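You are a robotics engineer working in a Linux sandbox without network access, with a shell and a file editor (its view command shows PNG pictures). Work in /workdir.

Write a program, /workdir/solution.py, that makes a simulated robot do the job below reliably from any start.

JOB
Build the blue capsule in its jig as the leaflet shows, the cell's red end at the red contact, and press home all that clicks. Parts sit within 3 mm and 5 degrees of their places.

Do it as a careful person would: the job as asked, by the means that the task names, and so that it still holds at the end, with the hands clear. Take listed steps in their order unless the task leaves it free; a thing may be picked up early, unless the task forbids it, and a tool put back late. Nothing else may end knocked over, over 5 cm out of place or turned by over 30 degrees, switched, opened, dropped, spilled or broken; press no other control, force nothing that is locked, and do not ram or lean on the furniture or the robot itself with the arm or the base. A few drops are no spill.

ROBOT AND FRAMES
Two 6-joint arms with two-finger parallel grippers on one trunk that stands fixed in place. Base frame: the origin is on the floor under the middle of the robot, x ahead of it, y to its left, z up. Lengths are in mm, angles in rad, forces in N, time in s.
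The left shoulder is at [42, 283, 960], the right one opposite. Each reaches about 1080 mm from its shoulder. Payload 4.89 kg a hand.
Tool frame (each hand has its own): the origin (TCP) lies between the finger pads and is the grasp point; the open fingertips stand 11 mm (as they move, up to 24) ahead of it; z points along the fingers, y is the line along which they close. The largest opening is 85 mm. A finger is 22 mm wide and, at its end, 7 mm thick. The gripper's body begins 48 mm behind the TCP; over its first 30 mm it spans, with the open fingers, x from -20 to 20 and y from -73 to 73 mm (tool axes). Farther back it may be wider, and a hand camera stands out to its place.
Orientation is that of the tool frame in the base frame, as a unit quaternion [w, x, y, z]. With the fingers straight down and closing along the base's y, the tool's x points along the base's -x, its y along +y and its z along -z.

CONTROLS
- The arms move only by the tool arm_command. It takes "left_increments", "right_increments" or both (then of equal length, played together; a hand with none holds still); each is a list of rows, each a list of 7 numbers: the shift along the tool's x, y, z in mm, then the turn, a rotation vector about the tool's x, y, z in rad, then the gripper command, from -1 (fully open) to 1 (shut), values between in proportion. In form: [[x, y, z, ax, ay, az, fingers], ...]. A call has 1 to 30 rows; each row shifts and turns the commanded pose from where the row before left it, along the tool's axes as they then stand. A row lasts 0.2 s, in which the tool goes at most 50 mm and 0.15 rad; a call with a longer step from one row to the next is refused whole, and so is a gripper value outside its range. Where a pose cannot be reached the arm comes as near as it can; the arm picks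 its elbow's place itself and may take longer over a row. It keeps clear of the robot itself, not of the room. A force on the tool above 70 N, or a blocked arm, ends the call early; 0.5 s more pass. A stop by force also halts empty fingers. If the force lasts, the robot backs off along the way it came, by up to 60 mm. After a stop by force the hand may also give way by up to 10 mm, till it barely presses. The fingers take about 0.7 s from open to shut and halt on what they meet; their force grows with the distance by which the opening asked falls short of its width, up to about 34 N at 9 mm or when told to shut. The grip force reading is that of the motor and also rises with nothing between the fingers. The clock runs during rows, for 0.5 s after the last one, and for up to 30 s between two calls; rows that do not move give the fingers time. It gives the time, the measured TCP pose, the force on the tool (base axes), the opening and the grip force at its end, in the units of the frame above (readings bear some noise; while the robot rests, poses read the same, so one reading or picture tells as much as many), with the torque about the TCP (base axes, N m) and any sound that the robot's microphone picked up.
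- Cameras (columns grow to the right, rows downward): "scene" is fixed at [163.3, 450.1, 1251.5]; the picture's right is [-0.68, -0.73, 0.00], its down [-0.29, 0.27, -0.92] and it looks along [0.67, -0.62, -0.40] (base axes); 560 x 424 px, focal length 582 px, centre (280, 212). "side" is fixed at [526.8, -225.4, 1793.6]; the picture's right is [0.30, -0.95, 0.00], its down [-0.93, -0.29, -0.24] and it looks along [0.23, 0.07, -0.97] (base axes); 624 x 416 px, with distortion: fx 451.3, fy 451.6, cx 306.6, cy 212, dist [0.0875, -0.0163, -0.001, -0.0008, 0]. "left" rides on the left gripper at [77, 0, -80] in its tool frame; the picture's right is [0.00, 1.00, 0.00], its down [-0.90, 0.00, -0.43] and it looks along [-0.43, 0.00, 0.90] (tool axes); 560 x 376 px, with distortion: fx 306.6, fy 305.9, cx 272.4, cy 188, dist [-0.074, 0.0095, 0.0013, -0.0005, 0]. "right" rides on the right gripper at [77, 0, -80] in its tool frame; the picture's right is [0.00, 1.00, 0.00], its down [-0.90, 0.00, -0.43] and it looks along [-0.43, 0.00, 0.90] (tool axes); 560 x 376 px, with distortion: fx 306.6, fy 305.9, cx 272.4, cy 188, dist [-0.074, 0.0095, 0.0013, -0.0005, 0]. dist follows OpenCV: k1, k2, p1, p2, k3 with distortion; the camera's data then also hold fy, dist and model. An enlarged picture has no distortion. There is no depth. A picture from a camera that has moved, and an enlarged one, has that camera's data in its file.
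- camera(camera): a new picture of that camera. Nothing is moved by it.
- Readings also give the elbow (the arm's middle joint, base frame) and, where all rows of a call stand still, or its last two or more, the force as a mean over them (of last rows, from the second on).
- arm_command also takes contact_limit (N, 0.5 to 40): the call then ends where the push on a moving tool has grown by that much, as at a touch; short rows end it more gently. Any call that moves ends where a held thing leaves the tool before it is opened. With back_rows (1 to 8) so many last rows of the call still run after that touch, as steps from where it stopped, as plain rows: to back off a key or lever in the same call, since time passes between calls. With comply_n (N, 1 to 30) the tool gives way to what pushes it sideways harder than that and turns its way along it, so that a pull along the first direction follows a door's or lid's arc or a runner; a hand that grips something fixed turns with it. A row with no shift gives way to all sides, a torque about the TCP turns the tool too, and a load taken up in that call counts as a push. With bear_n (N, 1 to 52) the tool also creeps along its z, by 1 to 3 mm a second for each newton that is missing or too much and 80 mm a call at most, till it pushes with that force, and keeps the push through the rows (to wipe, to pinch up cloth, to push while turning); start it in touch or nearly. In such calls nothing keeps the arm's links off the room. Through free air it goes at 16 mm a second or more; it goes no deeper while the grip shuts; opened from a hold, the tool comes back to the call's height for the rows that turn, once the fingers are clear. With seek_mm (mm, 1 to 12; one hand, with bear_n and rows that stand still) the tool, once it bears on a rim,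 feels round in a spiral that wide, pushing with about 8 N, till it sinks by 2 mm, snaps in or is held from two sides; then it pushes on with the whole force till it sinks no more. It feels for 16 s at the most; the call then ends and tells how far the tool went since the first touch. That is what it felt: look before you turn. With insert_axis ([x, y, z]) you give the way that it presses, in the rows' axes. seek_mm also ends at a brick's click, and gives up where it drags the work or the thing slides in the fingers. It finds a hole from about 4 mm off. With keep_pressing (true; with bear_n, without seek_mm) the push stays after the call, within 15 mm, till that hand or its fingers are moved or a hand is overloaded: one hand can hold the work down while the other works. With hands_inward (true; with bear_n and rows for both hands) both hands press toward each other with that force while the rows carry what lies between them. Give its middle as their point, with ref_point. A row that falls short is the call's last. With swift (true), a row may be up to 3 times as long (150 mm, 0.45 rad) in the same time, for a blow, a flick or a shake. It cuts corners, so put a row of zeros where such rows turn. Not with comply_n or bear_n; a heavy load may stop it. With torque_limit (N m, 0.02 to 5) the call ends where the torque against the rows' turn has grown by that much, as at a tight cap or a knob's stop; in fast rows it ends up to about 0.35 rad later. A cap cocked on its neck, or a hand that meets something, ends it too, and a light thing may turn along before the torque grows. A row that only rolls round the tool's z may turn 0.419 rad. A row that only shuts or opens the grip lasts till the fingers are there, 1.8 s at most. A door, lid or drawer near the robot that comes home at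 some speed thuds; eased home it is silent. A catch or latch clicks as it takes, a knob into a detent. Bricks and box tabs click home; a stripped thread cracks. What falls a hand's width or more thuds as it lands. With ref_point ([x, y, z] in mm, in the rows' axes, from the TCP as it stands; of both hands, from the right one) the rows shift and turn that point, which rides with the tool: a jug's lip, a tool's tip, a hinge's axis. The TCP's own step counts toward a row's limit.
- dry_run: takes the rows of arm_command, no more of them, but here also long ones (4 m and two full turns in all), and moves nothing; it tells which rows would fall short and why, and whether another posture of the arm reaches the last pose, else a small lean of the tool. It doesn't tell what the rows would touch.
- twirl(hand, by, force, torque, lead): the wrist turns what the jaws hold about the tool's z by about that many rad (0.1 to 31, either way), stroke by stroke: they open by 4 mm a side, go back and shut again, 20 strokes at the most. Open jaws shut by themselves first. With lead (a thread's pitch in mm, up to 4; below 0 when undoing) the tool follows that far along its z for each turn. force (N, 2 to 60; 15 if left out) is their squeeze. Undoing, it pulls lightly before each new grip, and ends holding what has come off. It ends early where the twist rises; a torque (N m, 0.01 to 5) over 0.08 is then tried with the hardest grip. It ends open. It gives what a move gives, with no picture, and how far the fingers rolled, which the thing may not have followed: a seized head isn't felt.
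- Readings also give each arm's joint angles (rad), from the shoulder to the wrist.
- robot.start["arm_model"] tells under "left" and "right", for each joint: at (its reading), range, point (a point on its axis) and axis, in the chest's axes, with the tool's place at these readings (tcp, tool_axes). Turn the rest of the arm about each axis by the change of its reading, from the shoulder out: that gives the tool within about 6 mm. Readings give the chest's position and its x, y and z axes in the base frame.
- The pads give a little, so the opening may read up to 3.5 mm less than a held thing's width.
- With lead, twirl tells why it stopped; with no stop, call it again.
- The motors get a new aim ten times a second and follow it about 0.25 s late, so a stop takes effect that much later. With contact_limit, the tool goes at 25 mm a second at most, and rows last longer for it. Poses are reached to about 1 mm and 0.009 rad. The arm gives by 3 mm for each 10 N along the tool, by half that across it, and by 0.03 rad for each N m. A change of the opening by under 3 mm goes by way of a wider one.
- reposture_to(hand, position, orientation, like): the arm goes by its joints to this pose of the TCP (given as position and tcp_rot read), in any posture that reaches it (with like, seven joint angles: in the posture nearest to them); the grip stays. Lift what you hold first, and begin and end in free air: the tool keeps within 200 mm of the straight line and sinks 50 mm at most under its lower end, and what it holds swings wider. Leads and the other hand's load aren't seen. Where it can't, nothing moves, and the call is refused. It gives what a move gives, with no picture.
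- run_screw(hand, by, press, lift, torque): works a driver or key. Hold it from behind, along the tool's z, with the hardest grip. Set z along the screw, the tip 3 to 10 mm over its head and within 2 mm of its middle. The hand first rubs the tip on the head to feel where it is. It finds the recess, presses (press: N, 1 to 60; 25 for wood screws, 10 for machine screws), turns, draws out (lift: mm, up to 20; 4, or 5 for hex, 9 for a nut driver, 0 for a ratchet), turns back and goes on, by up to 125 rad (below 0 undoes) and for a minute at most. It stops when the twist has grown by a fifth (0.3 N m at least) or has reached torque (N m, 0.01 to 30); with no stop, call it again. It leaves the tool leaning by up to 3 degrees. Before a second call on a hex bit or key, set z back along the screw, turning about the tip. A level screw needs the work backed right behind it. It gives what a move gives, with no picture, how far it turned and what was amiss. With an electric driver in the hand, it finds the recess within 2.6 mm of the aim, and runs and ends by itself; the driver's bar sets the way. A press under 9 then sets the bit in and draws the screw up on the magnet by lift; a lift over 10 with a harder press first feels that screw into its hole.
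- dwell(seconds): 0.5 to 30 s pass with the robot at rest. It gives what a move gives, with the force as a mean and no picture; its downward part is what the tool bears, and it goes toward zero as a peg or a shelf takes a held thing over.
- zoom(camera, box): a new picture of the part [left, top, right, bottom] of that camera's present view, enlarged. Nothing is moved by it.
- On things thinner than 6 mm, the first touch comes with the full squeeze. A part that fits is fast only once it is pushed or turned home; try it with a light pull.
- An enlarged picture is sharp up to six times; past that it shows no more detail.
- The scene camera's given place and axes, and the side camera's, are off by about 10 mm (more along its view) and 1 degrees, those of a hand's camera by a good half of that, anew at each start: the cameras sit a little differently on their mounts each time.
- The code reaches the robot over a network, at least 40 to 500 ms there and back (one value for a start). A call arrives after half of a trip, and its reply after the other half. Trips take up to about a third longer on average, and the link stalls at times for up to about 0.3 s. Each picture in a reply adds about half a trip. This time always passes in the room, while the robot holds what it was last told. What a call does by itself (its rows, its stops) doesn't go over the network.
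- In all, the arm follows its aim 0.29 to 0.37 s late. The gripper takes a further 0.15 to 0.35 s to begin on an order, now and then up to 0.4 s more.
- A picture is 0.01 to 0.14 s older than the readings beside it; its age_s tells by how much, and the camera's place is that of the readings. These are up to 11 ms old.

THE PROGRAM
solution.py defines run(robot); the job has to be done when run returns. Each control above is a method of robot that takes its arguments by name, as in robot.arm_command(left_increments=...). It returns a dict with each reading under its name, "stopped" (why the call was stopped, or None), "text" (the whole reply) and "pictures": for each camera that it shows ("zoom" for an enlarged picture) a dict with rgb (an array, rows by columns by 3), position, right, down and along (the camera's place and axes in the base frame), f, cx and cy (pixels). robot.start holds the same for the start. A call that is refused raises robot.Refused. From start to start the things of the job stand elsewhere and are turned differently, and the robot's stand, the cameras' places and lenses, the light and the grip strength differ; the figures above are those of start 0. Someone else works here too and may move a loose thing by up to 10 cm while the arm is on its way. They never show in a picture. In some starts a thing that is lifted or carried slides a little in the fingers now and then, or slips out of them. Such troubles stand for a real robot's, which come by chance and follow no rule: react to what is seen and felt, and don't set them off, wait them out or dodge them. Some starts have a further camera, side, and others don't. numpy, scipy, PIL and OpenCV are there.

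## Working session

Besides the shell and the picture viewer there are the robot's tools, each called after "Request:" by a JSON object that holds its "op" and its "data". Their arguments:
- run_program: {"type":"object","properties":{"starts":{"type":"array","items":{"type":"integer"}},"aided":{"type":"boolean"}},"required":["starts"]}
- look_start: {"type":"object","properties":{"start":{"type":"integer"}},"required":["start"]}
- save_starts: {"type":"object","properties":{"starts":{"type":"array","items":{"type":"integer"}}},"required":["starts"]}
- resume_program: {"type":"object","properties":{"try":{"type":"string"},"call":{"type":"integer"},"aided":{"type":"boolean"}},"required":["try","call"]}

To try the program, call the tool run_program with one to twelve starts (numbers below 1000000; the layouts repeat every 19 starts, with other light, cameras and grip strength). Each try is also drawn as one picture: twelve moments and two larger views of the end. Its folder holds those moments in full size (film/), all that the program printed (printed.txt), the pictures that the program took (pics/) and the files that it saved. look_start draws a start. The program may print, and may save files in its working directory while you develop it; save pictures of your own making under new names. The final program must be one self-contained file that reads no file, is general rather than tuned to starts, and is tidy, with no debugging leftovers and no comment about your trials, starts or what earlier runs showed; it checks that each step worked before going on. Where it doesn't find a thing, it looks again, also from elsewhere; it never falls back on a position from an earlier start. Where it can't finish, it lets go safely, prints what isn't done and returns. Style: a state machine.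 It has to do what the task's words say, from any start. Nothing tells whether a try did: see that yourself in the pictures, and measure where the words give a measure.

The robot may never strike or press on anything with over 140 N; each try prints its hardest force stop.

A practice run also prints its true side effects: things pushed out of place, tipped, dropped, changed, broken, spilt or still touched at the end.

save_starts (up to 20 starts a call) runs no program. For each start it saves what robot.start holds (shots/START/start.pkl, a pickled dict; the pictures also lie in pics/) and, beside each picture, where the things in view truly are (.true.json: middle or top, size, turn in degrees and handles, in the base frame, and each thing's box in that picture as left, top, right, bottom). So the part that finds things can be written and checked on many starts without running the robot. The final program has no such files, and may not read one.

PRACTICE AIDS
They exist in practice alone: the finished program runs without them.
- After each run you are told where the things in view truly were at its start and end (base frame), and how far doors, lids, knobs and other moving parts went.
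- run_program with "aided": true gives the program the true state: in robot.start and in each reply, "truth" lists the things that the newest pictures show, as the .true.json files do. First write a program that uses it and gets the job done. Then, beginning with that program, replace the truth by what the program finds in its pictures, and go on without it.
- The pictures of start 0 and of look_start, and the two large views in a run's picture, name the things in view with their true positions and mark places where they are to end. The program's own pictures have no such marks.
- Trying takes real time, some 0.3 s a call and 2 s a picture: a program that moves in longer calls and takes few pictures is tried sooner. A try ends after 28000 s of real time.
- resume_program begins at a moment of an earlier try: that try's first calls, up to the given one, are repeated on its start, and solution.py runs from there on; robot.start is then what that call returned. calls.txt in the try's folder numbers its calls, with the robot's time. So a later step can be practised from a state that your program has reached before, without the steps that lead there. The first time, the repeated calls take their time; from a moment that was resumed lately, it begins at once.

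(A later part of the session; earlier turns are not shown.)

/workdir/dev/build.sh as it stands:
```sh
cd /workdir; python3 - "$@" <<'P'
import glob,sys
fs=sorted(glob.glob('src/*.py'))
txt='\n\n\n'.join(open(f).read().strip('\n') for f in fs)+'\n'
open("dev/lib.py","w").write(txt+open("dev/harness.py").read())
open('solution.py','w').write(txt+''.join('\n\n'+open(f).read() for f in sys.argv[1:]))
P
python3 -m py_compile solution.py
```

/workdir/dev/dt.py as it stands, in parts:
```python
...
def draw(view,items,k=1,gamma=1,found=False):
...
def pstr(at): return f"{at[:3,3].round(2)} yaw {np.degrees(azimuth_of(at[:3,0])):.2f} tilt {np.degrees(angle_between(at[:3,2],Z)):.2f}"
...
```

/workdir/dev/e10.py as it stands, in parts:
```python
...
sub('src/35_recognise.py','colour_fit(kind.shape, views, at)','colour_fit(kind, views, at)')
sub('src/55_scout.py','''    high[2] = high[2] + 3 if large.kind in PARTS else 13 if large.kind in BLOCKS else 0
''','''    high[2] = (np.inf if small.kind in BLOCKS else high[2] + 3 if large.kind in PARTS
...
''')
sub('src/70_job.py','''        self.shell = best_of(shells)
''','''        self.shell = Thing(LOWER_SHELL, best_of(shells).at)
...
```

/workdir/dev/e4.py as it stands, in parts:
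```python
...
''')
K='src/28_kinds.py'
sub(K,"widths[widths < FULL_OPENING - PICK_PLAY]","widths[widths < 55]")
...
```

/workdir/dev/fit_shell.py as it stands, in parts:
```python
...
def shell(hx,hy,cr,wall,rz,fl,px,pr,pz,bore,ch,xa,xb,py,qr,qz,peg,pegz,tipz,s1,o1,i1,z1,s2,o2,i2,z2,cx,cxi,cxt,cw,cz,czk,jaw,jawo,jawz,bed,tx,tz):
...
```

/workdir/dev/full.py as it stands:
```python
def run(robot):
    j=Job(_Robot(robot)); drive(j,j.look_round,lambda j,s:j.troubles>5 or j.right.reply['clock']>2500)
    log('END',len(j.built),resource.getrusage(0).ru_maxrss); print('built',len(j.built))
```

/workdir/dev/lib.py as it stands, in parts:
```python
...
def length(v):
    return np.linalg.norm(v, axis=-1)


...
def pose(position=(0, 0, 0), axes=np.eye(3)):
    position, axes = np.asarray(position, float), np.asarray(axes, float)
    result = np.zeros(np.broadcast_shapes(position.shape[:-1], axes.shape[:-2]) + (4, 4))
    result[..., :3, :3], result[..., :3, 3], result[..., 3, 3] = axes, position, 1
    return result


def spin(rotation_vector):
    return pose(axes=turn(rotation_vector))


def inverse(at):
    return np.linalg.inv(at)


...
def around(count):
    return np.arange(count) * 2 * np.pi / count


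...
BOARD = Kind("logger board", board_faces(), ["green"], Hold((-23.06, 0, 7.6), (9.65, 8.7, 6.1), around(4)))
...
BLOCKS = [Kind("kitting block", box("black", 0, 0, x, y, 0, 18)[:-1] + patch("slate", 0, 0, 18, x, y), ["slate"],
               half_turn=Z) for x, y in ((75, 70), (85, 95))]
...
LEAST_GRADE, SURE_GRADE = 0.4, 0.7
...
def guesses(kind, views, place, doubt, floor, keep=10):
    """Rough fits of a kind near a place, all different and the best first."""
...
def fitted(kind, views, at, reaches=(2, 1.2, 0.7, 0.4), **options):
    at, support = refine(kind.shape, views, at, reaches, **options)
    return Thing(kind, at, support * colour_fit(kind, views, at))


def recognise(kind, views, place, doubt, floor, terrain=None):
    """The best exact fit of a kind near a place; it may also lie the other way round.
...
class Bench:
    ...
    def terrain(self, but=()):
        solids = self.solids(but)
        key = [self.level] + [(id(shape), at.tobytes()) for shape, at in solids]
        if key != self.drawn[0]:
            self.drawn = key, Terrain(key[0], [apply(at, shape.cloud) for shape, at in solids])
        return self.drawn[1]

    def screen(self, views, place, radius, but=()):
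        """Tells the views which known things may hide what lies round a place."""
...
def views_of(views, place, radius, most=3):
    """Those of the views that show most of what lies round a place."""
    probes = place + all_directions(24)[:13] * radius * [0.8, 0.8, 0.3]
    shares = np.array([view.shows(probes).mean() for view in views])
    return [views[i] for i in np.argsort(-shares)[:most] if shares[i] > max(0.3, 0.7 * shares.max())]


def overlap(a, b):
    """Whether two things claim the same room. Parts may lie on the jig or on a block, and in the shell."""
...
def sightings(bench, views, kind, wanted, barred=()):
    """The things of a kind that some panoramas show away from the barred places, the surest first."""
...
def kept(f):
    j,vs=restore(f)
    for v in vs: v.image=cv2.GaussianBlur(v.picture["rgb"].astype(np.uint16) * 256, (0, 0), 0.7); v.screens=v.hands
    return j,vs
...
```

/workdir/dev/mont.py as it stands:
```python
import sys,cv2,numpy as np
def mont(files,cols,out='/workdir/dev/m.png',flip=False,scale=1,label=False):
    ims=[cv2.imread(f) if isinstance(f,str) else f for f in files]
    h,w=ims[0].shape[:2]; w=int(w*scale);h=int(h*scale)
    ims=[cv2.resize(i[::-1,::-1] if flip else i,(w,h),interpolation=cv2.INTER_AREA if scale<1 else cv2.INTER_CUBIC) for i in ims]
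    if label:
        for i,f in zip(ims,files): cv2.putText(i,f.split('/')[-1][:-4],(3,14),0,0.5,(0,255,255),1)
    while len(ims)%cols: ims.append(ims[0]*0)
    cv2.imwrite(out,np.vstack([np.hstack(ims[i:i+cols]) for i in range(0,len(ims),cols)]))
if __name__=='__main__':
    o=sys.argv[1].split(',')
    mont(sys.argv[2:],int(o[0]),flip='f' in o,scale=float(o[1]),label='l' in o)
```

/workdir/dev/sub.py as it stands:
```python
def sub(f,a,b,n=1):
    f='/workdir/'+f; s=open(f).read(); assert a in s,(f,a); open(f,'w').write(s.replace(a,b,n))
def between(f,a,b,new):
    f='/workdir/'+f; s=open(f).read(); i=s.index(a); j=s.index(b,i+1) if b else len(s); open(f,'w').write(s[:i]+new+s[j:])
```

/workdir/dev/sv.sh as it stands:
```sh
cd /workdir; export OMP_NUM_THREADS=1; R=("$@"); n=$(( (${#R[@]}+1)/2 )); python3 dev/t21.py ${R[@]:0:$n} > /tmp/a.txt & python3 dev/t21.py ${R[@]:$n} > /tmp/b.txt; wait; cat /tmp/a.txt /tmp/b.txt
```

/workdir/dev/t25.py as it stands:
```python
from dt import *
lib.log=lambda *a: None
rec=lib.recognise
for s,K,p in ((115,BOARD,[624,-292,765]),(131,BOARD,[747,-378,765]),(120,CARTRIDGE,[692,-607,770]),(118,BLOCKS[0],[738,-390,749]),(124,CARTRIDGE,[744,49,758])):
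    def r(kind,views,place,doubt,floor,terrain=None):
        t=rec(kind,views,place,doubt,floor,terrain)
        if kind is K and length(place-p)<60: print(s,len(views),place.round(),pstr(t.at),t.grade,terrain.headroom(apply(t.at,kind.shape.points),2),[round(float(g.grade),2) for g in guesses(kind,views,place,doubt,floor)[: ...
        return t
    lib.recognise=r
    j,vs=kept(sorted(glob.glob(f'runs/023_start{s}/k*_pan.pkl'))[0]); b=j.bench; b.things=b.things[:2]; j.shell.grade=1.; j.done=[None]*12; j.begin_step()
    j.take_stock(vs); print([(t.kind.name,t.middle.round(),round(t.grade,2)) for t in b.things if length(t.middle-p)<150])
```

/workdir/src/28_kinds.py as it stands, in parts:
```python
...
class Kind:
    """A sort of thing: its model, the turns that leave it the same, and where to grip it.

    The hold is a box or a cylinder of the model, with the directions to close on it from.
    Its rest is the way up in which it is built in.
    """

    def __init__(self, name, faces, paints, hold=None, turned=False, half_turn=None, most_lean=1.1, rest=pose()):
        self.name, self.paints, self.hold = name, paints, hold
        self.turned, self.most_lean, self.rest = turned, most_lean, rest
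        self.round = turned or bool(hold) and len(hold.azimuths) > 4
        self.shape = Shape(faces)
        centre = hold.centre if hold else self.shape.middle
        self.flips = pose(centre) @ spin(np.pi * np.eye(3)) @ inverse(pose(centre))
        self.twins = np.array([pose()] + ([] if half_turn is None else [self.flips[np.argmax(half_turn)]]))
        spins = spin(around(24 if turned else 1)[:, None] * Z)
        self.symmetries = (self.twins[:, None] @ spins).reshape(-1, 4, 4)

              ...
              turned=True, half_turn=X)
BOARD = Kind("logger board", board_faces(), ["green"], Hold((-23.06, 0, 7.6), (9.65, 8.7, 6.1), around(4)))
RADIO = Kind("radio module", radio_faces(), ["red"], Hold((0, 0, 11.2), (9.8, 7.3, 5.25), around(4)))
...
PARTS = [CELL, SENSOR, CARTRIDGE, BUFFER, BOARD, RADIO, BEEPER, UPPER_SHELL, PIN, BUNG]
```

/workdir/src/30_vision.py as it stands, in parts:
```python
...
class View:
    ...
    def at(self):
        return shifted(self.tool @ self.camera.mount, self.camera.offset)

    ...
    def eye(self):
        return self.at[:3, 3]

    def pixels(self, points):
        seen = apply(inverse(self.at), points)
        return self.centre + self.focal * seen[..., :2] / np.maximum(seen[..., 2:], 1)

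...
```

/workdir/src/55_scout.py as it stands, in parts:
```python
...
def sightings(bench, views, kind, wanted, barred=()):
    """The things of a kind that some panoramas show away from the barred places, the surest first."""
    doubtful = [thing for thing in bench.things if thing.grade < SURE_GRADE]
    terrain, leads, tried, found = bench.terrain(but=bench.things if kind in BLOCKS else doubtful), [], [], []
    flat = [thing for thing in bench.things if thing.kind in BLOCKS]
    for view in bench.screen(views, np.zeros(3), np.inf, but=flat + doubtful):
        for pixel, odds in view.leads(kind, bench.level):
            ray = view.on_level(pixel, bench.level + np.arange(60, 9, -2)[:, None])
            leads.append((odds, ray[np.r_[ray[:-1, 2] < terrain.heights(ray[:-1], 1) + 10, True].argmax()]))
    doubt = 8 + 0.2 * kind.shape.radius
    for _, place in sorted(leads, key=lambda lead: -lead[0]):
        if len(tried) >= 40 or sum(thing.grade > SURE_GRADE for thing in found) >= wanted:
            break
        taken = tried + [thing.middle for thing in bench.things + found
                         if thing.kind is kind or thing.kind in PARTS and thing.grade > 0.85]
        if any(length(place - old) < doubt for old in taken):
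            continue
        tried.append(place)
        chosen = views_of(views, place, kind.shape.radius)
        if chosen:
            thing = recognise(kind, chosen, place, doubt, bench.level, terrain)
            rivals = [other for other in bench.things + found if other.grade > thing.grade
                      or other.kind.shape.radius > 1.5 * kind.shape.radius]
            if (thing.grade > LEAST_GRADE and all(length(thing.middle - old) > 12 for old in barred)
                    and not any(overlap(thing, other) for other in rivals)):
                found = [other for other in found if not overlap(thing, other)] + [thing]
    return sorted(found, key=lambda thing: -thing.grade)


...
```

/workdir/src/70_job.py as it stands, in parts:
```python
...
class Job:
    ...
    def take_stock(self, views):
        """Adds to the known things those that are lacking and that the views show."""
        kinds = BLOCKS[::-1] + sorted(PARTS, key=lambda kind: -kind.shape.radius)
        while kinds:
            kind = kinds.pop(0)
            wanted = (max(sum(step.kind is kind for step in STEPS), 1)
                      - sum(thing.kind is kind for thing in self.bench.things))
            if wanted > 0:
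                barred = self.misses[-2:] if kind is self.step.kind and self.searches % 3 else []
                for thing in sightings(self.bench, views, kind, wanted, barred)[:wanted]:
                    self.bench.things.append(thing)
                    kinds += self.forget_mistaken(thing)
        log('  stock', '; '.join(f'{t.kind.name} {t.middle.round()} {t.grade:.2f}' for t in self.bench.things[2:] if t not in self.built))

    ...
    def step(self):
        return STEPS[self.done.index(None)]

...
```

```bash
cd /workdir/dev && cat > e11.py <<'E'
from sub import *
sub('src/28_kinds.py','''        centre = hold.centre if hold else self.shape.middle
        self.flips = pose(centre) @ spin(np.pi * np.eye(3)) @ inverse(pose(centre))
''','''        pivot = pivot or (hold.centre if hold else self.shape.middle)
        self.flips = pose(pivot) @ spin(np.pi * np.eye(3)) @ inverse(pose(pivot))
''')
sub('src/28_kinds.py','''half_turn=None, most_lean=1.1, rest=pose()):''','''half_turn=None, most_lean=1.1, rest=pose(),
                 pivot=None):''')
sub('src/28_kinds.py','''    Its rest is the way up in which it is built in.
''','''    Its rest is the way up in which it is built in. Flipped about its pivot, it looks most nearly the same.
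''')
sub('src/28_kinds.py','''(9.65, 8.7, 6.1), around(4)))''','''(9.65, 8.7, 6.1), around(4)),
             pivot=(0, 0, 0.75))''')
sub('src/55_scout.py','''            if (thing.grade > LEAST_GRADE and all(length(thing.middle - old) > 12 for old in barred)
''','''            if (thing.grade > LEAST_GRADE - 0.15 * (kind in PARTS)
                    and all(length((thing.middle - old)[:2]) > 12 for old in barred)
''')
sub('src/70_job.py','''barred = self.misses[-2:] if kind is self.step.kind and self.searches % 3 else []''','''barred = self.misses if kind is self.step.kind and self.searches % 3 else []''')
E
python3 e11.py; cd ..; bash dev/build.sh dev/harness.py dev/full.py; bash dev/sv.sh runs/023_*
```

```text
115 12s  senso 0.53 cartr 0.44 board 0.69(10mm) radio 0.54 | false: []
116 10s  | false: []
118 14s  cartr 0.55 block 0.50 radio 0.45(5mm) | false: []
119 13s  cartr 0.55 radio 0.57(5mm) | false: [('kitting block', [911.0, 76.0, 748.0], 0.79)]
120 11s  MISS drying cartridge [927.0, -143.0, 758.0] pin 0.88(6mm) radio 0.55 | false: [('drying cartridge', [692.0, -607.0, 783.0], 0.7)]
121 10s  cartr 0.50 radio 0.51 | false: []
123 13s  radio 0.59 | false: []
124 11s  senso 0.77(7mm) cartr 0.30 radio 0.56 | false: []
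125 10s  senso 0.42 | false: []
126 10s  cartr 0.44 radio 0.56 | false: []
128 17s  cartr 0.51 radio 0.55 buffe 0.56 | false: []
131 13s  cartr 0.51 MISS logger board [747.0, -378.0, 765.0] radio 0.56(5mm) | false: [('logger board', [690.0, -110.0, 763.0], 0.3)]
```

```bash
cd /workdir && cat > dev/t26.py <<'E'
from dt import *
lib.log=lambda *a: None
j,vs=kept(sorted(glob.glob(f'runs/023_start131/k*_pan.pkl'))[0]); b=j.bench; b.things=b.things[:2]; j.shell.grade=1.
for k in BLOCKS[::-1]: b.things+=sightings(b,vs,k,1)[:1]
p=np.array([743,-377,750.]); b.screen(vs,p,np.inf,but=b.things[2:]); ch=views_of(vs,p,42); ims=[]
G=guesses(BOARD,ch,p,16,b.level)
for g in G[:6]:
    t=fitted(BOARD,ch,g.at,least_share=.7); print(round(g.grade,2),pstr(g.at),'->',pstr(t.at),t.grade)
t=recognise(BOARD,ch,p,16,b.level,b.terrain())
for x in [t]+[fitted(BOARD,ch,t.at@f,least_share=.7) for f in BOARD.flips]:
    print(pstr(x.at),x.grade,[overlap(x,o) for o in b.things])
    for v in ch:
        k=1.6; q=((v.pixels(p)+.5)*k).astype(int); ims.append(cv2.getRectSubPix(draw(v,[(BOARD.shape,x.at)],k),(270,270),tuple(map(float,q))))
mont(ims,4,scale=.85)
E
OMP_NUM_THREADS=1 python3 dev/t26.py
```

```text
0.65 [ 745.57 -376.4   756.51] yaw 165.82 tilt 174.54 -> [ 746.19 -376.75  759.07] yaw 166.30 tilt 176.47 0.654083489073094
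0.64 [ 745.23 -376.63  759.31] yaw 166.57 tilt 177.76 -> [ 746.2  -376.76  759.07] yaw 166.30 tilt 176.47 0.6540170439115107
0.59 [ 745.94 -377.11  759.28] yaw 165.80 tilt 4.15 -> [ 746.25 -377.06  757.41] yaw 166.30 tilt 0.23 0.6599140622669429
0.53 [ 745.43 -376.77  756.18] yaw 166.49 tilt 10.31 -> [ 746.26 -377.06  757.43] yaw 166.31 tilt 0.23 0.654253785120912
0.5 [ 744.66 -376.42  753.07] yaw -13.40 tilt 175.50 -> [ 746.28 -377.24  758.58] yaw -13.67 tilt 177.67 0.5672435582926552
0.49 [ 745.   -376.99  757.73] yaw 165.43 tilt 12.82 -> [ 746.2  -377.03  757.3 ] yaw 166.28 tilt 0.32 0.6647845397434515
[ 746.25 -377.06  757.41] yaw 166.30 tilt 0.23 0.6599140622669429 [np.False_, np.False_, np.False_, np.False_]
[ 746.39 -376.83  759.08] yaw 166.45 tilt 176.88 0.6620460236549336 [np.False_, np.False_, np.False_, True]
[ 746.31 -376.8   759.11] yaw -13.61 tilt 176.73 0.6519057353427408 [np.False_, np.False_, np.False_, True]
[ 746.42 -377.03  757.39] yaw -13.83 tilt 1.36 0.45217510220422 [np.False_, np.False_, np.False_, np.False_]
```

View /workdir/dev/m.png

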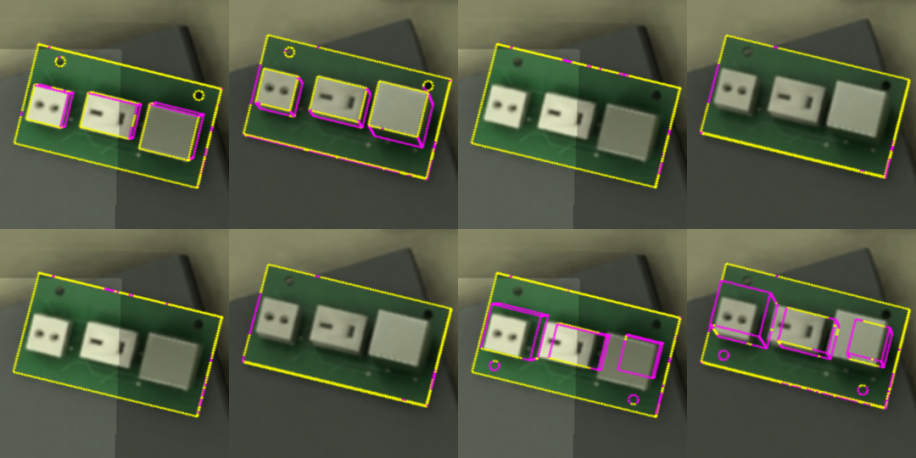

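```bash
cd /workdir && sed -i 's/^for s,K,p in .*/for s,K,p in ((131,BOARD,[747,-378,765]),):/' dev/t25.py && OMP_NUM_THREADS=1 python3 dev/t25.py
```

```text
131 2 [ 743. -377.  750.] [ 746.2  -376.76  759.07] yaw 166.30 tilt 176.47 0.5940356544989056 5.287761202780075 [0.66, 0.64, 0.63, 0.59]
[('kitting block', array([ 725., -433.,  748.]), np.float64(0.65))]
```

```bash
cd /workdir/dev && cat > e12.py <<'E'
from sub import *
sub('src/55_scout.py','''if thing.grade < SURE_GRADE]
    terrain''','''if thing.kind in PARTS and thing.grade < SURE_GRADE]
    terrain''')
E
python3 e12.py; cd ..; bash dev/build.sh dev/harness.py dev/full.py; bash dev/sv.sh runs/023_start1{15,18,31,28}; df -h /workdir | tail -1
```

```text
115 12s  senso 0.53 cartr 0.44 board 0.69(10mm) radio 0.54 | false: []
118 14s  cartr 0.55 block 0.50 radio 0.45(5mm) | false: []
131 15s  cartr 0.51 radio 0.56(5mm) | false: []
128 14s  cartr 0.51 radio 0.55 | false: []
/dev/vda        252G   18G   64G  22% /
```

Request:
{"op": "run_program", "data": {"starts": [133,135,136,139,141,143,144,146,148,149,150,151]}}

```text
start 133: the program ran to its end; ended at 1042 s after 559 calls; force stops 0; side effects: none; picture: runs/029_start133/film.png
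truly, at the start (base frame, mm): rubber buffer middle [615.0, -27.0, 758.0], turned 18.0 degrees; rubber buffer middle [715.0, 38.0, 751.0], turned -3.0 degrees; brass sensor middle [852.0, 198.0, 775.0], turned 17.0 degrees; drying cartridge middle [649.0, 29.0, 758.0], turned 146.0 degrees; logger board middle [913.0, -191.0, 747.0], turned -29.0 degrees; green cell middle [799.0, 17.0, 749.0], turned -173.0 degrees; radio module middle [713.0, -78.0, 748.0], turned -85.0 degrees; beeper module middle [645.0, -265.0, 748.0], turned 18.0 degrees; upper shell middle [969.0, -460.0, 753.0], turned -49.0 degrees; push pin middle [922.0, -129.0, 751.0], turned 17.0 degrees; push pin middle [629.0, -323.0, 751.0], turned 170.0 degrees; rubber bung middle [823.0, -457.0, 747.0], turned -17.0 degrees; kitting block middle [738.0, -390.0, 749.0], turned -90.0 degrees; kitting block middle [784.0, 145.0, 749.0], turned -93.0 degrees; lower shell middle [808.0, -145.0, 771.0], turned -90.0 degrees
truly, at the end (base frame, mm): rubber buffer middle [808.0, -220.0, 769.0], turned 88.0 degrees; rubber buffer middle [808.0, -72.0, 769.0], turned -118.0 degrees; brass sensor middle [808.0, -174.0, 768.0], turned -36.0 degrees; drying cartridge middle [808.0, -198.0, 769.0], turned -149.0 degrees; logger board middle [808.0, -123.0, 782.0], turned -90.0 degrees; green cell middle [808.0, -121.0, 763.0], turned -90.0 degrees; radio module middle [808.0, -125.0, 786.0], turned -90.0 degrees; beeper module middle [810.0, -148.0, 785.0], turned -90.0 degrees; upper shell middle [808.0, -145.0, 787.0], turned -90.0 degrees; push pin middle [808.0, -71.0, 798.0], turned 26.0 degrees; push pin middle [808.0, -219.0, 798.0], turned -178.0 degrees; rubber bung middle [808.0, -145.0,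 802.0], turned 1.0 degrees; kitting block middle [738.0, -390.0, 749.0], turned -90.0 degrees
built 12

start 135: the program ran to its end; ended at 688 s after 499 calls; force stops 0; side effects: none; picture: runs/029_start135/film.png
truly, at the start (base frame, mm): rubber buffer middle [678.0, -43.0, 758.0], turned -123.0 degrees; rubber buffer middle [864.0, 57.0, 758.0], turned 37.0 degrees; brass sensor middle [647.0, 117.0, 757.0], turned 33.0 degrees; drying cartridge middle [905.0, -108.0, 747.0], turned 75.0 degrees; logger board middle [932.0, -199.0, 747.0], turned 89.0 degrees; green cell middle [932.0, 181.0, 749.0], turned -110.0 degrees; radio module middle [652.0, 58.0, 748.0], turned -102.0 degrees; beeper module middle [717.0, -83.0, 748.0], turned 103.0 degrees; upper shell middle [875.0, -398.0, 753.0], turned -96.0 degrees; push pin middle [702.0, -142.0, 751.0], turned 87.0 degrees; push pin middle [947.0, -274.0, 751.0], turned -107.0 degrees; rubber bung middle [700.0, -263.0, 747.0], turned -56.0 degrees; kitting block middle [785.0, 143.0, 749.0], turned -81.0 degrees; kitting block middle [738.0, -390.0, 749.0], turned -90.0 degrees
truly, at the end (base frame, mm): rubber buffer middle [678.0, -43.0, 758.0], turned -123.0 degrees; rubber buffer middle [864.0, 57.0, 758.0], turned 37.0 degrees; brass sensor middle [808.0, -173.0, 768.0], turned 87.0 degrees; drying cartridge middle [808.0, -197.0, 769.0], turned 100.0 degrees; logger board middle [932.0, -199.0, 747.0], turned 89.0 degrees; green cell middle [808.0, -121.0, 763.0], turned -90.0 degrees; radio module middle [652.0, 58.0, 748.0], turned -102.0 degrees; beeper module middle [717.0, -83.0, 748.0], turned 103.0 degrees; upper shell middle [875.0, -398.0, 753.0], turned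 -96.0 degrees; push pin middle [702.0, -142.0, 751.0], turned 87.0 degrees; push pin middle [947.0, -274.0, 751.0], turned -107.0 degrees; rubber bung middle [700.0, -263.0, 747.0], turned -56.0 degrees; kitting block middle [738.0, -390.0, 749.0], turned -90.0 degrees
check: the drying cartridge is not seen in its seat
Not done: drying cartridge, rubber buffer, rubber buffer, logger board, beeper module, radio module, upper shell, push pin, push pin, rubber bung
built 2

start 136: the program ran to its end; ended at 723 s after 487 calls; force stops 0; side effects: none; picture: runs/029_start136/film.png
truly, at the start (base frame, mm): rubber buffer middle [935.0, -116.0, 758.0], turned -113.0 degrees; rubber buffer middle [916.0, 206.0, 751.0], turned 80.0 degrees; brass sensor middle [824.0, 9.0, 757.0], turned 143.0 degrees; drying cartridge middle [681.0, 28.0, 758.0], turned -21.0 degrees; logger board middle [763.0, -202.0, 747.0], turned -2.0 degrees; green cell middle [798.0, 271.0, 749.0], turned -48.0 degrees; radio module middle [780.0, -50.0, 748.0], turned -41.0 degrees; beeper module middle [703.0, -246.0, 748.0], turned -117.0 degrees; upper shell middle [970.0, -384.0, 753.0], turned -92.0 degrees; push pin middle [775.0, -131.0, 751.0], turned 107.0 degrees; push pin middle [1000.0, -209.0, 751.0], turned 24.0 degrees; rubber bung middle [661.0, -364.0, 747.0], turned 119.0 degrees; kitting block middle [781.0, 161.0, 749.0], turned -102.0 degrees; kitting block middle [788.0, -390.0, 749.0], turned -90.0 degrees
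truly, at the end (base frame, mm): rubber buffer middle [962.0, -165.0, 758.0], turned -123.0 degrees; rubber buffer middle [916.0, 206.0, 751.0], turned 80.0 degrees; brass sensor middle [858.0, -174.0, 768.0], turned 94.0 degrees; drying cartridge middle [858.0, -197.0, 769.0], turned 40.0 degrees; logger board middle [763.0, -202.0, 747.0], turned -2.0 degrees; green cell middle [858.0, -121.0, 763.0], turned -90.0 degrees; radio module middle [780.0, -50.0, 748.0], turned -41.0 degrees; beeper module middle [703.0, -246.0, 748.0], turned -117.0 degrees; upper shell middle [970.0, -384.0, 753.0], turned -92.0 degrees; push pin middle [775.0, -131.0, 751.0], turned 107.0 degrees; push pin middle [1000.0, -209.0, 751.0], turned 24.0 degrees; rubber bung middle [661.0, -364.0, 747.0], turned 119.0 degrees; kitting block middle [788.0, -390.0, 749.0], turned -90.0 degrees
check: the drying cartridge is not seen in its seat
Not done: drying cartridge, rubber buffer, rubber buffer, logger board, beeper module, radio module, upper shell, push pin, push pin, rubber bung
built 2

start 139: the program ran to its end; ended at 864 s after 476 calls; force stops 0; side effects: none; picture: runs/029_start139/film.png
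truly, at the start (base frame, mm): rubber buffer middle [632.0, -217.0, 758.0], turned 55.0 degrees; rubber buffer middle [680.0, 12.0, 752.0], turned -87.0 degrees; brass sensor middle [647.0, -85.0, 757.0], turned -48.0 degrees; drying cartridge middle [927.0, -143.0, 758.0], turned 50.0 degrees; logger board middle [790.0, -623.0, 747.0], turned 78.0 degrees; green cell middle [857.0, 152.0, 749.0], turned 83.0 degrees; radio module middle [937.0, 46.0, 748.0], turned 31.0 degrees; beeper module middle [820.0, -507.0, 748.0], turned 76.0 degrees; upper shell middle [940.0, -606.0, 753.0], turned 175.0 degrees; push pin middle [910.0, -269.0, 751.0], turned 6.0 degrees; push pin middle [682.0, -610.0, 751.0], turned 45.0 degrees; rubber bung middle [725.0, -337.0, 747.0], turned 30.0 degrees; kitting block middle [738.0, -490.0, 749.0], turned -90.0 degrees; kitting block middle [807.0, 7.0, 749.0], turned -87.0 degrees; lower shell middle [808.0, -245.0, 771.0], turned -90.0 degrees
truly, at the end (base frame, mm): rubber buffer middle [808.0, -319.0, 769.0], turned -40.0 degrees; rubber buffer middle [808.0, -171.0, 769.0], turned 110.0 degrees; brass sensor middle [808.0, -273.0, 768.0], turned -97.0 degrees; drying cartridge middle [808.0, -296.0, 769.0], turned 123.0 degrees; logger board middle [808.0, -222.0, 782.0], turned -90.0 degrees; green cell middle [808.0, -221.0, 763.0], turned -90.0 degrees; radio module middle [808.0, -224.0, 786.0], turned -89.0 degrees; beeper module middle [810.0, -247.0, 785.0], turned 90.0 degrees; upper shell middle [808.0, -245.0, 787.0], turned -90.0 degrees; push pin middle [808.0, -171.0, 798.0], turned 18.0 degrees; push pin middle [808.0, -319.0, 798.0], turned 73.0 degrees; rubber bung middle [808.0, -245.0, 802.0],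 turned 40.0 degrees; kitting block middle [738.0, -490.0, 749.0], turned -90.0 degrees
built 12

start 141: the program ran to its end; ended at 1298 s after 708 calls; force stops 0; side effects: none; picture: runs/029_start141/film.png
truly, at the start (base frame, mm): rubber buffer middle [720.0, 165.0, 758.0], turned -118.0 degrees; rubber buffer middle [748.0, 305.0, 758.0], turned -178.0 degrees; brass sensor middle [754.0, -57.0, 757.0], turned -3.0 degrees; drying cartridge middle [786.0, 280.0, 758.0], turned -28.0 degrees; logger board middle [713.0, -144.0, 747.0], turned 36.0 degrees; green cell middle [698.0, 16.0, 749.0], turned -60.0 degrees; radio module middle [920.0, 285.0, 748.0], turned -73.0 degrees; beeper module middle [745.0, -7.0, 748.0], turned -88.0 degrees; upper shell middle [954.0, -390.0, 753.0], turned 77.0 degrees; push pin middle [1059.0, 171.0, 751.0], turned 46.0 degrees; push pin middle [994.0, -235.0, 751.0], turned -137.0 degrees; rubber bung middle [711.0, -461.0, 747.0], turned 171.0 degrees; kitting block middle [788.0, -340.0, 749.0], turned -90.0 degrees
truly, at the end (base frame, mm): rubber buffer middle [858.0, -169.0, 769.0], turned -61.0 degrees; rubber buffer middle [857.0, -21.0, 769.0], turned 88.0 degrees; brass sensor middle [858.0, -124.0, 768.0], turned -111.0 degrees; drying cartridge middle [858.0, -147.0, 769.0], turned 3.0 degrees; logger board middle [858.0, -72.0, 782.0], turned -90.0 degrees; green cell middle [858.0, -71.0, 763.0], turned -90.0 degrees; radio module middle [920.0, 285.0, 748.0], turned -73.0 degrees; beeper module middle [860.0, -98.0, 785.0], turned -90.0 degrees; upper shell middle [954.0, -390.0, 753.0], turned 77.0 degrees; push pin middle [1059.0, 171.0, 751.0], turned 46.0 degrees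; push pin middle [994.0, -235.0, 751.0], turned -137.0 degrees; rubber bung middle [711.0, -461.0, 747.0], turned 171.0 degrees
carry: the right arm was stopped: stopped in row 11 (right hand): the held thing left the tool; the commanded pose is now the measured one
Not done: radio module, upper shell, push pin, push pin, rubber bung
built 7

start 143: the program ran to its end; ended at 833 s after 489 calls; force stops 0; side effects: none; picture: runs/029_start143/film.png
truly, at the start (base frame, mm): rubber buffer middle [691.0, -13.0, 758.0], turned 119.0 degrees; rubber buffer middle [701.0, 253.0, 758.0], turned 149.0 degrees; brass sensor middle [648.0, 325.0, 757.0], turned -48.0 degrees; drying cartridge middle [744.0, 49.0, 758.0], turned 167.0 degrees; logger board middle [710.0, -105.0, 747.0], turned -63.0 degrees; green cell middle [904.0, 36.0, 749.0], turned -133.0 degrees; radio module middle [905.0, -29.0, 748.0], turned -138.0 degrees; beeper module middle [617.0, -356.0, 748.0], turned 34.0 degrees; upper shell middle [931.0, -209.0, 753.0], turned -79.0 degrees; push pin middle [645.0, 253.0, 751.0], turned -106.0 degrees; push pin middle [935.0, -371.0, 751.0], turned -107.0 degrees; rubber bung middle [638.0, -216.0, 747.0], turned -73.0 degrees; kitting block middle [738.0, -290.0, 749.0], turned -90.0 degrees; kitting block middle [814.0, 263.0, 749.0], turned -93.0 degrees; lower shell middle [808.0, -45.0, 771.0], turned -90.0 degrees
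truly, at the end (base frame, mm): rubber buffer middle [808.0, -119.0, 769.0], turned -172.0 degrees; rubber buffer middle [808.0, 29.0, 769.0], turned 55.0 degrees; brass sensor middle [808.0, -73.0, 768.0], turned -142.0 degrees; drying cartridge middle [808.0, -97.0, 769.0], turned -126.0 degrees; logger board middle [808.0, -22.0, 782.0], turned -90.0 degrees; green cell middle [808.0, -21.0, 763.0], turned -90.0 degrees; radio module middle [808.0, -24.0, 786.0], turned -89.0 degrees; beeper module middle [810.0, -48.0, 785.0], turned -90.0 degrees; upper shell middle [808.0, -45.0, 787.0], turned -90.0 degrees; push pin middle [808.0, 29.0, 798.0], turned -120.0 degrees; push pin middle [808.0, -119.0, 798.0], turned -84.0 degrees; rubber bung middle [808.0, -45.0, 802.0], turned -65.0 degrees; kitting block middle [738.0, -290.0, 749.0], turned -90.0 degrees
pick: the rubber buffer is no longer where it was
built 12

start 144: the program ran to its end; ended at 598 s after 465 calls; force stops 0; side effects: none; picture: runs/029_start144/film.png
truly, at the start (base frame, mm): rubber buffer middle [934.0, 252.0, 776.0], turned -102.0 degrees; rubber buffer middle [663.0, 332.0, 758.0], turned 77.0 degrees; brass sensor middle [876.0, 339.0, 757.0], turned 166.0 degrees; drying cartridge middle [714.0, 19.0, 747.0], turned 88.0 degrees; logger board middle [717.0, -148.0, 751.0], turned -52.0 degrees; green cell middle [687.0, 66.0, 749.0], turned 135.0 degrees; radio module middle [847.0, 101.0, 747.0], turned 144.0 degrees; beeper module middle [641.0, -253.0, 748.0], turned -19.0 degrees; upper shell middle [916.0, -310.0, 753.0], turned -115.0 degrees; push pin middle [904.0, 17.0, 751.0], turned -107.0 degrees; push pin middle [612.0, -3.0,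 751.0], turned -143.0 degrees; rubber bung middle [941.0, -150.0, 747.0], turned -103.0 degrees; kitting block middle [738.0, -290.0, 749.0], turned -90.0 degrees; kitting block middle [846.0, 203.0, 749.0], turned -86.0 degrees; lower shell middle [808.0, -45.0, 771.0], turned -90.0 degrees
truly, at the end (base frame, mm): rubber buffer middle [934.0, 252.0, 776.0], turned -102.0 degrees; rubber buffer middle [663.0, 332.0, 758.0], turned 77.0 degrees; brass sensor middle [808.0, -73.0, 768.0], turned 72.0 degrees; drying cartridge middle [808.0, -97.0, 769.0], turned 56.0 degrees; logger board middle [717.0, -148.0, 751.0], turned -52.0 degrees; green cell middle [808.0, -21.0, 763.0], turned -90.0 degrees; radio module middle [847.0, 101.0, 747.0], turned 144.0 degrees; beeper module middle [641.0, -253.0, 748.0], turned -19.0 degrees; upper shell middle [916.0, -310.0, 753.0], turned -115.0 degrees; push pin middle [904.0, 17.0, 751.0], turned -107.0 degrees; push pin middle [612.0, -3.0, 751.0], turned -143.0 degrees; rubber bung middle [941.0, -150.0, 747.0], turned -103.0 degrees; kitting block middle [738.0, -290.0, 749.0], turned -90.0 degrees
check: the drying cartridge is not seen in its seat
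Not done: drying cartridge, rubber buffer, rubber buffer, logger board, beeper module, radio module, upper shell, push pin, push pin, rubber bung
built 2

start 146: the program ran to its end; ended at 1122 s after 561 calls; force stops 0; side effects: none; picture: runs/029_start146/film.png
truly, at the start (base frame, mm): rubber buffer middle [802.0, 114.0, 776.0], turned 37.0 degrees; rubber buffer middle [853.0, 118.0, 776.0], turned 65.0 degrees; brass sensor middle [735.0, 58.0, 751.0], turned 115.0 degrees; drying cartridge middle [721.0, 165.0, 776.0], turned 144.0 degrees; logger board middle [752.0, -414.0, 765.0], turned -70.0 degrees; green cell middle [938.0, -88.0, 753.0], turned -21.0 degrees; radio module middle [984.0, -29.0, 748.0], turned 141.0 degrees; beeper module middle [793.0, -149.0, 748.0], turned -151.0 degrees; upper shell middle [920.0, -399.0, 753.0], turned 64.0 degrees; push pin middle [686.0, -213.0, 751.0], turned -140.0 degrees; push pin middle [800.0, -263.0, 750.0], turned 134.0 degrees; rubber bung middle [755.0, -492.0, 747.0], turned -162.0 degrees; kitting block middle [816.0, 160.0, 749.0], turned -65.0 degrees; kitting block middle [744.0, -387.0, 749.0], turned -89.0 degrees
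truly, at the end (base frame, mm): rubber buffer middle [858.0, -219.0, 769.0], turned 91.0 degrees; rubber buffer middle [858.0, -71.0, 769.0], turned 158.0 degrees; brass sensor middle [858.0, -173.0, 768.0], turned -56.0 degrees; drying cartridge middle [858.0, -197.0, 769.0], turned -164.0 degrees; logger board middle [858.0, -122.0, 782.0], turned -90.0 degrees; green cell middle [858.0, -121.0, 763.0], turned -90.0 degrees; radio module middle [857.0, -124.0, 786.0], turned -89.0 degrees; beeper module middle [860.0, -147.0, 785.0], turned -90.0 degrees; upper shell middle [858.0, -145.0, 787.0], turned 90.0 degrees; push pin middle [858.0, -71.0, 798.0], turned -135.0 degrees; push pin middle [858.0, -219.0, 798.0], turned 147.0 degrees; rubber bung middle [858.0, -145.0, 802.0], turned -127.0 degrees; kitting block middle [744.0, -387.0, 749.0], turned -89.0 degrees
carry: the left arm fell short of its goal
carry: the left arm fell short of its goal
carry: the left arm fell short of its goal
built 12

start 148: the program ran to its end; ended at 1065 s after 630 calls; force stops 0; side effects: none; picture: runs/029_start148/film.png
truly, at the start (base frame, mm): rubber buffer middle [626.0, -99.0, 758.0], turned 154.0 degrees; rubber buffer middle [852.0, 151.0, 758.0], turned 3.0 degrees; brass sensor middle [712.0, -274.0, 757.0], turned -164.0 degrees; drying cartridge middle [600.0, -179.0, 758.0], turned 114.0 degrees; logger board middle [790.0, -552.0, 757.0], turned 2.0 degrees; green cell middle [790.0, -94.0, 749.0], turned 143.0 degrees; radio module middle [652.0, 100.0, 748.0], turned 151.0 degrees; beeper module middle [726.0, -582.0, 748.0], turned 81.0 degrees; upper shell middle [920.0, -597.0, 753.0], turned 87.0 degrees; push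 pin middle [948.0, -202.0, 751.0], turned -138.0 degrees; push pin middle [660.0, -279.0, 751.0], turned -109.0 degrees; rubber bung middle [736.0, -214.0, 748.0], turned -56.0 degrees; kitting block middle [716.0, -466.0, 749.0], turned -88.0 degrees; kitting block middle [788.0, 20.0, 749.0], turned -90.0 degrees; lower shell middle [808.0, -245.0, 771.0], turned -90.0 degrees
truly, at the end (base frame, mm): rubber buffer middle [807.0, -319.0, 769.0], turned 52.0 degrees; rubber buffer middle [807.0, -171.0, 769.0], turned -119.0 degrees; brass sensor middle [807.0, -274.0, 768.0], turned 112.0 degrees; drying cartridge middle [807.0, -297.0, 769.0], turned 12.0 degrees; logger board middle [807.0, -222.0, 782.0], turned -90.0 degrees; green cell middle [808.0, -221.0, 763.0], turned -90.0 degrees; radio module middle [807.0, -224.0, 786.0], turned -91.0 degrees; beeper module middle [809.0, -248.0, 785.0], turned 90.0 degrees; upper shell middle [808.0, -245.0, 787.0], turned 90.0 degrees; push pin middle [808.0, -171.0, 798.0], turned 168.0 degrees; push pin middle [808.0, -319.0, 798.0], turned -110.0 degrees; rubber bung middle [808.0, -245.0, 802.0], turned -10.0 degrees; kitting block middle [716.0, -466.0, 749.0], turned -88.0 degrees
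pick: the push pin is no longer where it was
built 12

start 149: the program ran to its end; ended at 1733 s after 878 calls; force stops 0; side effects: none; picture: runs/029_start149/film.png
truly, at the start (base frame, mm): rubber buffer middle [735.0, -122.0, 758.0], turned -134.0 degrees; rubber buffer middle [1039.0, -260.0, 758.0], turned -10.0 degrees; brass sensor middle [875.0, 165.0, 757.0], turned -17.0 degrees; drying cartridge middle [819.0, 121.0, 758.0], turned 49.0 degrees; logger board middle [866.0, -434.0, 763.0], turned -178.0 degrees; green cell middle [794.0, -143.0, 749.0], turned 127.0 degrees; radio module middle [900.0, -92.0, 748.0], turned -69.0 degrees; beeper module middle [734.0, -579.0, 760.0], turned -20.0 degrees; upper shell middle [986.0, -635.0, 753.0], turned -142.0 degrees; push pin middle [764.0, -380.0, 751.0], turned -116.0 degrees; push pin middle [764.0, -244.0, 751.0], turned -155.0 degrees; rubber bung middle [937.0, -492.0, 747.0], turned 51.0 degrees; kitting block middle [792.0, -500.0, 749.0], turned -88.0 degrees; kitting block middle [888.0, 20.0, 749.0], turned -90.0 degrees
truly, at the end (base frame, mm): rubber buffer middle [908.0, -170.0, 769.0], turned -65.0 degrees; rubber buffer middle [909.0, -318.0, 769.0], turned 77.0 degrees; brass sensor middle [908.0, -273.0, 768.0], turned 0.0 degrees; drying cartridge middle [908.0, -297.0, 769.0], turned -68.0 degrees; logger board middle [908.0, -221.0, 782.0], turned -90.0 degrees; green cell middle [908.0, -221.0, 763.0], turned -90.0 degrees; radio module middle [908.0, -223.0, 786.0], turned -89.0 degrees; beeper module middle [910.0, -247.0, 785.0], turned -90.0 degrees; upper shell middle [908.0, -245.0, 787.0], turned -90.0 degrees; push pin middle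 [908.0, -319.0, 798.0], turned 17.0 degrees; push pin middle [908.0, -171.0, 798.0], turned 10.0 degrees; rubber bung middle [908.0, -245.0, 802.0], turned 67.0 degrees; kitting block middle [792.0, -499.0, 749.0], turned -88.0 degrees
carry: the right arm was stopped: stopped in row 8 (right hand): the held thing left the tool; the commanded pose is now the measured one
carry: the right arm was stopped: stopped in row 9 (right hand): the held thing left the tool; the commanded pose is now the measured one
carry: the right arm was stopped: stopped in row 12 (right hand): the held thing left the tool; the commanded pose is now the measured one
built 12

start 150: the program ran to its end; ended at 825 s after 523 calls; force stops 0; side effects: none; picture: runs/029_start150/film.png
truly, at the start (base frame, mm): rubber buffer middle [630.0, 45.0, 758.0], turned -170.0 degrees; rubber buffer middle [660.0, -27.0, 758.0], turned -97.0 degrees; brass sensor middle [721.0, -192.0, 751.0], turned 95.0 degrees; drying cartridge middle [688.0, 187.0, 758.0], turned 43.0 degrees; logger board middle [747.0, -377.0, 765.0], turned 166.0 degrees; green cell middle [700.0, -95.0, 749.0], turned 17.0 degrees; radio module middle [871.0, -49.0, 748.0], turned -77.0 degrees; beeper module middle [818.0, -549.0, 748.0], turned -14.0 degrees; upper shell middle [1042.0, -428.0, 753.0], turned 129.0 degrees; push pin middle [678.0, -207.0, 751.0], turned -20.0 degrees; push pin middle [894.0, -311.0, 751.0], turned -60.0 degrees; rubber bung middle [606.0, -477.0, 747.0], turned -122.0 degrees; kitting block middle [726.0, -433.0, 749.0], turned -73.0 degrees; lower shell middle [808.0, -195.0, 771.0], turned -90.0 degrees; kitting block middle [788.0, 70.0, 749.0], turned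 -90.0 degrees
truly, at the end (base frame, mm): rubber buffer middle [630.0, 45.0, 758.0], turned -170.0 degrees; rubber buffer middle [660.0, -27.0, 758.0], turned -97.0 degrees; brass sensor middle [807.0, -224.0, 768.0], turned 14.0 degrees; drying cartridge middle [808.0, -247.0, 769.0], turned 99.0 degrees; logger board middle [747.0, -377.0, 765.0], turned 166.0 degrees; green cell middle [808.0, -171.0, 763.0], turned -90.0 degrees; radio module middle [871.0, -49.0, 748.0], turned -77.0 degrees; beeper module middle [818.0, -549.0, 748.0], turned -14.0 degrees; upper shell middle [1042.0, -428.0, 753.0], turned 129.0 degrees; push pin middle [678.0, -207.0, 751.0], turned -20.0 degrees; push pin middle [894.0, -311.0, 751.0], turned -60.0 degrees; rubber bung middle [606.0, -477.0, 747.0], turned -122.0 degrees; kitting block middle [726.0, -433.0, 749.0], turned -73.0 degrees
set_down: the right arm was stopped: stopped in row 23 (right hand): the held thing left the tool; the commanded pose is now the measured one
check: the drying cartridge is not seen in its seat
Not done: drying cartridge, rubber buffer, rubber buffer, logger board, beeper module, radio module, upper shell, push pin, push pin, rubber bung
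built 2

start 151: the program ran to its end; ended at 1246 s after 702 calls; force stops 0; side effects: none; picture: runs/029_start151/film.png
truly, at the start (base frame, mm): rubber buffer middle [632.0, 188.0, 758.0], turned 52.0 degrees; rubber buffer middle [828.0, 186.0, 769.0], turned 88.0 degrees; brass sensor middle [760.0, 48.0, 757.0], turned -146.0 degrees; drying cartridge middle [900.0, 112.0, 758.0], turned 110.0 degrees; logger board middle [699.0, -125.0, 747.0], turned 136.0 degrees; green cell middle [848.0, 63.0, 749.0], turned -161.0 degrees; radio module middle [704.0, -11.0, 748.0], turned -86.0 degrees; beeper module middle [925.0, -113.0, 748.0], turned -38.0 degrees; upper shell middle [799.0, -493.0, 753.0], turned -179.0 degrees; push pin middle [883.0, -56.0, 751.0], turned 128.0 degrees; push pin middle [621.0, -161.0, 751.0], turned -120.0 degrees; rubber bung middle [630.0, -7.0, 747.0], turned -73.0 degrees; kitting block middle [788.0, 170.0, 749.0], turned -90.0 degrees; kitting block middle [738.0, -340.0, 749.0], turned -90.0 degrees; lower shell middle [808.0, -95.0, 771.0], turned -90.0 degrees
truly, at the end (base frame, mm): rubber buffer middle [808.0, -21.0, 769.0], turned 110.0 degrees; rubber buffer middle [808.0, -169.0, 769.0], turned -109.0 degrees; brass sensor middle [808.0, -123.0, 768.0], turned -84.0 degrees; drying cartridge middle [808.0, -147.0, 769.0], turned 34.0 degrees; logger board middle [808.0, -72.0, 782.0], turned -90.0 degrees; green cell middle [808.0, -71.0, 763.0], turned -90.0 degrees; radio module middle [808.0, -74.0, 786.0], turned -90.0 degrees; beeper module middle [810.0, -97.0, 785.0], turned -90.0 degrees; upper shell middle [808.0, -95.0, 787.0], turned -90.0 degrees; push pin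 middle [808.0, -21.0, 798.0], turned 128.0 degrees; push pin middle [808.0, -169.0, 798.0], turned -123.0 degrees; rubber bung middle [808.0, -95.0, 802.0], turned -83.0 degrees; kitting block middle [738.0, -340.0, 749.0], turned -90.0 degrees
check: the drying cartridge is not seen in its seat
built 12
```

```bash
cd /workdir; for s in runs/029_*; do echo $s; grep -h "seated?" $s/log.txt | awk '{printf "%s ", $3}'; echo; done; cat dev/lg.sh; ls runs/029_start135/v*seat* runs/029_start136/v*seat*  runs/029_start144/v*seat* runs/029_start150/v*seat*
```

```text
runs/029_start133
0.37 0.33 0.56 0.45 0.60 
runs/029_start135
0.46 0.26 
runs/029_start136
0.42 0.22 
runs/029_start139
0.56 0.62 0.53 0.56 0.69 
runs/029_start141
0.50 0.40 0.50 0.42 0.61 
runs/029_start143
0.44 0.31 0.54 0.43 0.59 
runs/029_start144
0.41 0.19 
runs/029_start146
0.47 0.55 0.45 0.34 0.60 
runs/029_start148
0.43 0.53 0.39 0.37 0.64 
runs/029_start149
0.36 0.31 0.47 0.36 0.63 
runs/029_start150
0.37 0.22 
runs/029_start151
0.46 0.23 0.51 0.44 0.63 
grep -v -e 'STATE' -e 'reply {.contact_limit.: [0-9.]*} stopped in row [0-9]* (\w* hand)$' $1/log.txt | sed -E 's/([0-9]\.[0-9]{3})[0-9]+/\1/g; s/  +/ /g' | cut -c1-${2:-200}
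runs/029_start135/v0154_seat.jpg
runs/029_start135/v0221_seat.jpg
runs/029_start136/v0170_seat.jpg
runs/029_start136/v0201_seat.jpg
runs/029_start144/v0155_seat.jpg
runs/029_start144/v0204_seat.jpg
runs/029_start150/v0222_seat.jpg
runs/029_start150/v0253_seat.jpg
```

```bash
cd /workdir && grep -v "reply\|creep\|lower\|anchor" runs/029_start141/log.txt | cut -c1-260 | awk '/STATE next_step 7/{p=1} p' | head -70
```

```text
[461] STATE next_step 7 cpu 73 clock 938.70
[461] STATE locate 7 cpu 73 clock 938.70
[468]   located radio module [ 629.5 -302.   752. ] yaw 90.5 tilt 92.1 0.14 moved [-18.31  -2.66   4.53]
[468] STATE search 7 cpu 74 clock 955.20
[479]   stock kitting block [874. 156. 748.] 0.99; kitting block [ 791. -340.  748.] 0.97; upper shell [ 957. -390.  753.] 0.99; push pin [ 996. -235.  753.] 0.80; push pin [1063.  170.  751.] 0.76; rubber bung [ 714. -461.  747.] 0.83
[479] STATE next_step 7 cpu 75 clock 964.90
[479] STATE search 7 cpu 75 clock 964.90
[479] STATE survey 7 cpu 75 clock 964.90
[519]   stock kitting block [874. 156. 748.] 0.93; kitting block [ 791. -340.  749.] 0.96; upper shell [ 956. -390.  752.] 0.98; radio module [ 653. -660.  747.] 0.25; push pin [1062.  171.  751.] 0.89; push pin [ 996. -235.  754.] 0.85; rubber bung [ 714. -46
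[519] STATE next_step 7 cpu 81 clock 1014.20
[519] STATE locate 7 cpu 81 clock 1014.20
[525]   located radio module [ 662.8 -663.5  741.8] yaw -91.3 tilt 57.7 0.15 moved [ 2.86 -3.68 -1.03]
[525] STATE search 7 cpu 82 clock 1033.80
[537]   stock kitting block [874. 156. 748.] 0.93; kitting block [ 791. -340.  749.] 0.96; upper shell [ 956. -390.  752.] 0.98; push pin [1062.  171.  751.] 0.89; push pin [ 996. -235.  754.] 0.85; rubber bung [ 714. -461.  748.] 0.85
[537] STATE next_step 7 cpu 83 clock 1045.60
[537] STATE search 7 cpu 83 clock 1045.60
[537] STATE survey 7 cpu 83 clock 1045.60
[579]   stock kitting block [874. 156. 748.] 0.99; kitting block [ 790. -340.  747.] 0.95; upper shell [ 957. -390.  752.] 0.98; radio module [ 709. -317.  749.] 0.27; push pin [1062.  171.  752.] 0.89; push pin [ 997. -236.  752.] 0.87; rubber bung [ 713. -46
[579] STATE next_step 7 cpu 90 clock 1096.10
[579] STATE locate 7 cpu 90 clock 1096.10
[585]   located radio module [ 703.1 -313.3  748.9] yaw 91.6 tilt 47.1 0.15 moved [0.25 3.85 5.76]
[585] STATE search 7 cpu 91 clock 1115.70
[596]   stock kitting block [874. 156. 748.] 0.99; kitting block [ 790. -340.  747.] 0.95; upper shell [ 957. -390.  752.] 0.98; push pin [1062.  171.  752.] 0.89; push pin [ 997. -236.  752.] 0.87; rubber bung [ 713. -461.  745.] 0.83
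[596] STATE next_step 7 cpu 91 clock 1126.30
[596] STATE search 7 cpu 91 clock 1126.30
[596] STATE survey 7 cpu 91 clock 1126.30
[642]   stock kitting block [873. 155. 748.] 0.95; kitting block [ 790. -340.  747.] 0.97; upper shell [ 957. -390.  752.] 0.99; radio module [1134. -500.  757.] 0.28; push pin [1061.  170.  753.] 0.89; push pin [ 997. -236.  753.] 0.87; rubber bung [ 714. -46
[642] STATE next_step 7 cpu 99 clock 1184.40
[642] STATE locate 7 cpu 99 clock 1184.40
[648]   located radio module [1123.7 -502.2  740.4] yaw 62.2 tilt 32.5 0.15 moved [-6.08 -3.18 -9.72]
[648] STATE search 7 cpu 100 clock 1208.50
[660]   stock kitting block [873. 155. 748.] 0.95; kitting block [ 790. -340.  747.] 0.97; upper shell [ 957. -390.  752.] 0.99; push pin [1061.  170.  753.] 0.89; push pin [ 997. -236.  753.] 0.87; rubber bung [ 714. -461.  747.] 0.80
[660] STATE next_step 7 cpu 101 clock 1220.70
[660] STATE search 7 cpu 101 clock 1220.70
[660] STATE survey 7 cpu 101 clock 1220.70
[700]   stock kitting block [873. 156. 748.] 0.97; kitting block [ 790. -341.  750.] 0.89; upper shell [ 957. -390.  752.] 0.98; radio module [641. 195. 756.] 0.27; push pin [ 997. -236.  753.] 0.89; push pin [1061.  171.  752.] 0.88; rubber bung [ 714. -462. 
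[700] STATE next_step 7 cpu 108 clock 1268.70
[700] STATE locate 7 cpu 108 clock 1268.70
[707]   located radio module [658.2 200.8 758.8] yaw -90.9 tilt 71.2 0.14 moved [9.51 6.9  5.74]
[707] STATE search 7 cpu 108 clock 1293.40
[707] STATE give_up 7 cpu 108 clock 1293.40
[707] STATE finish 7 cpu 108 clock 1293.40
[708] END 7 441992
```

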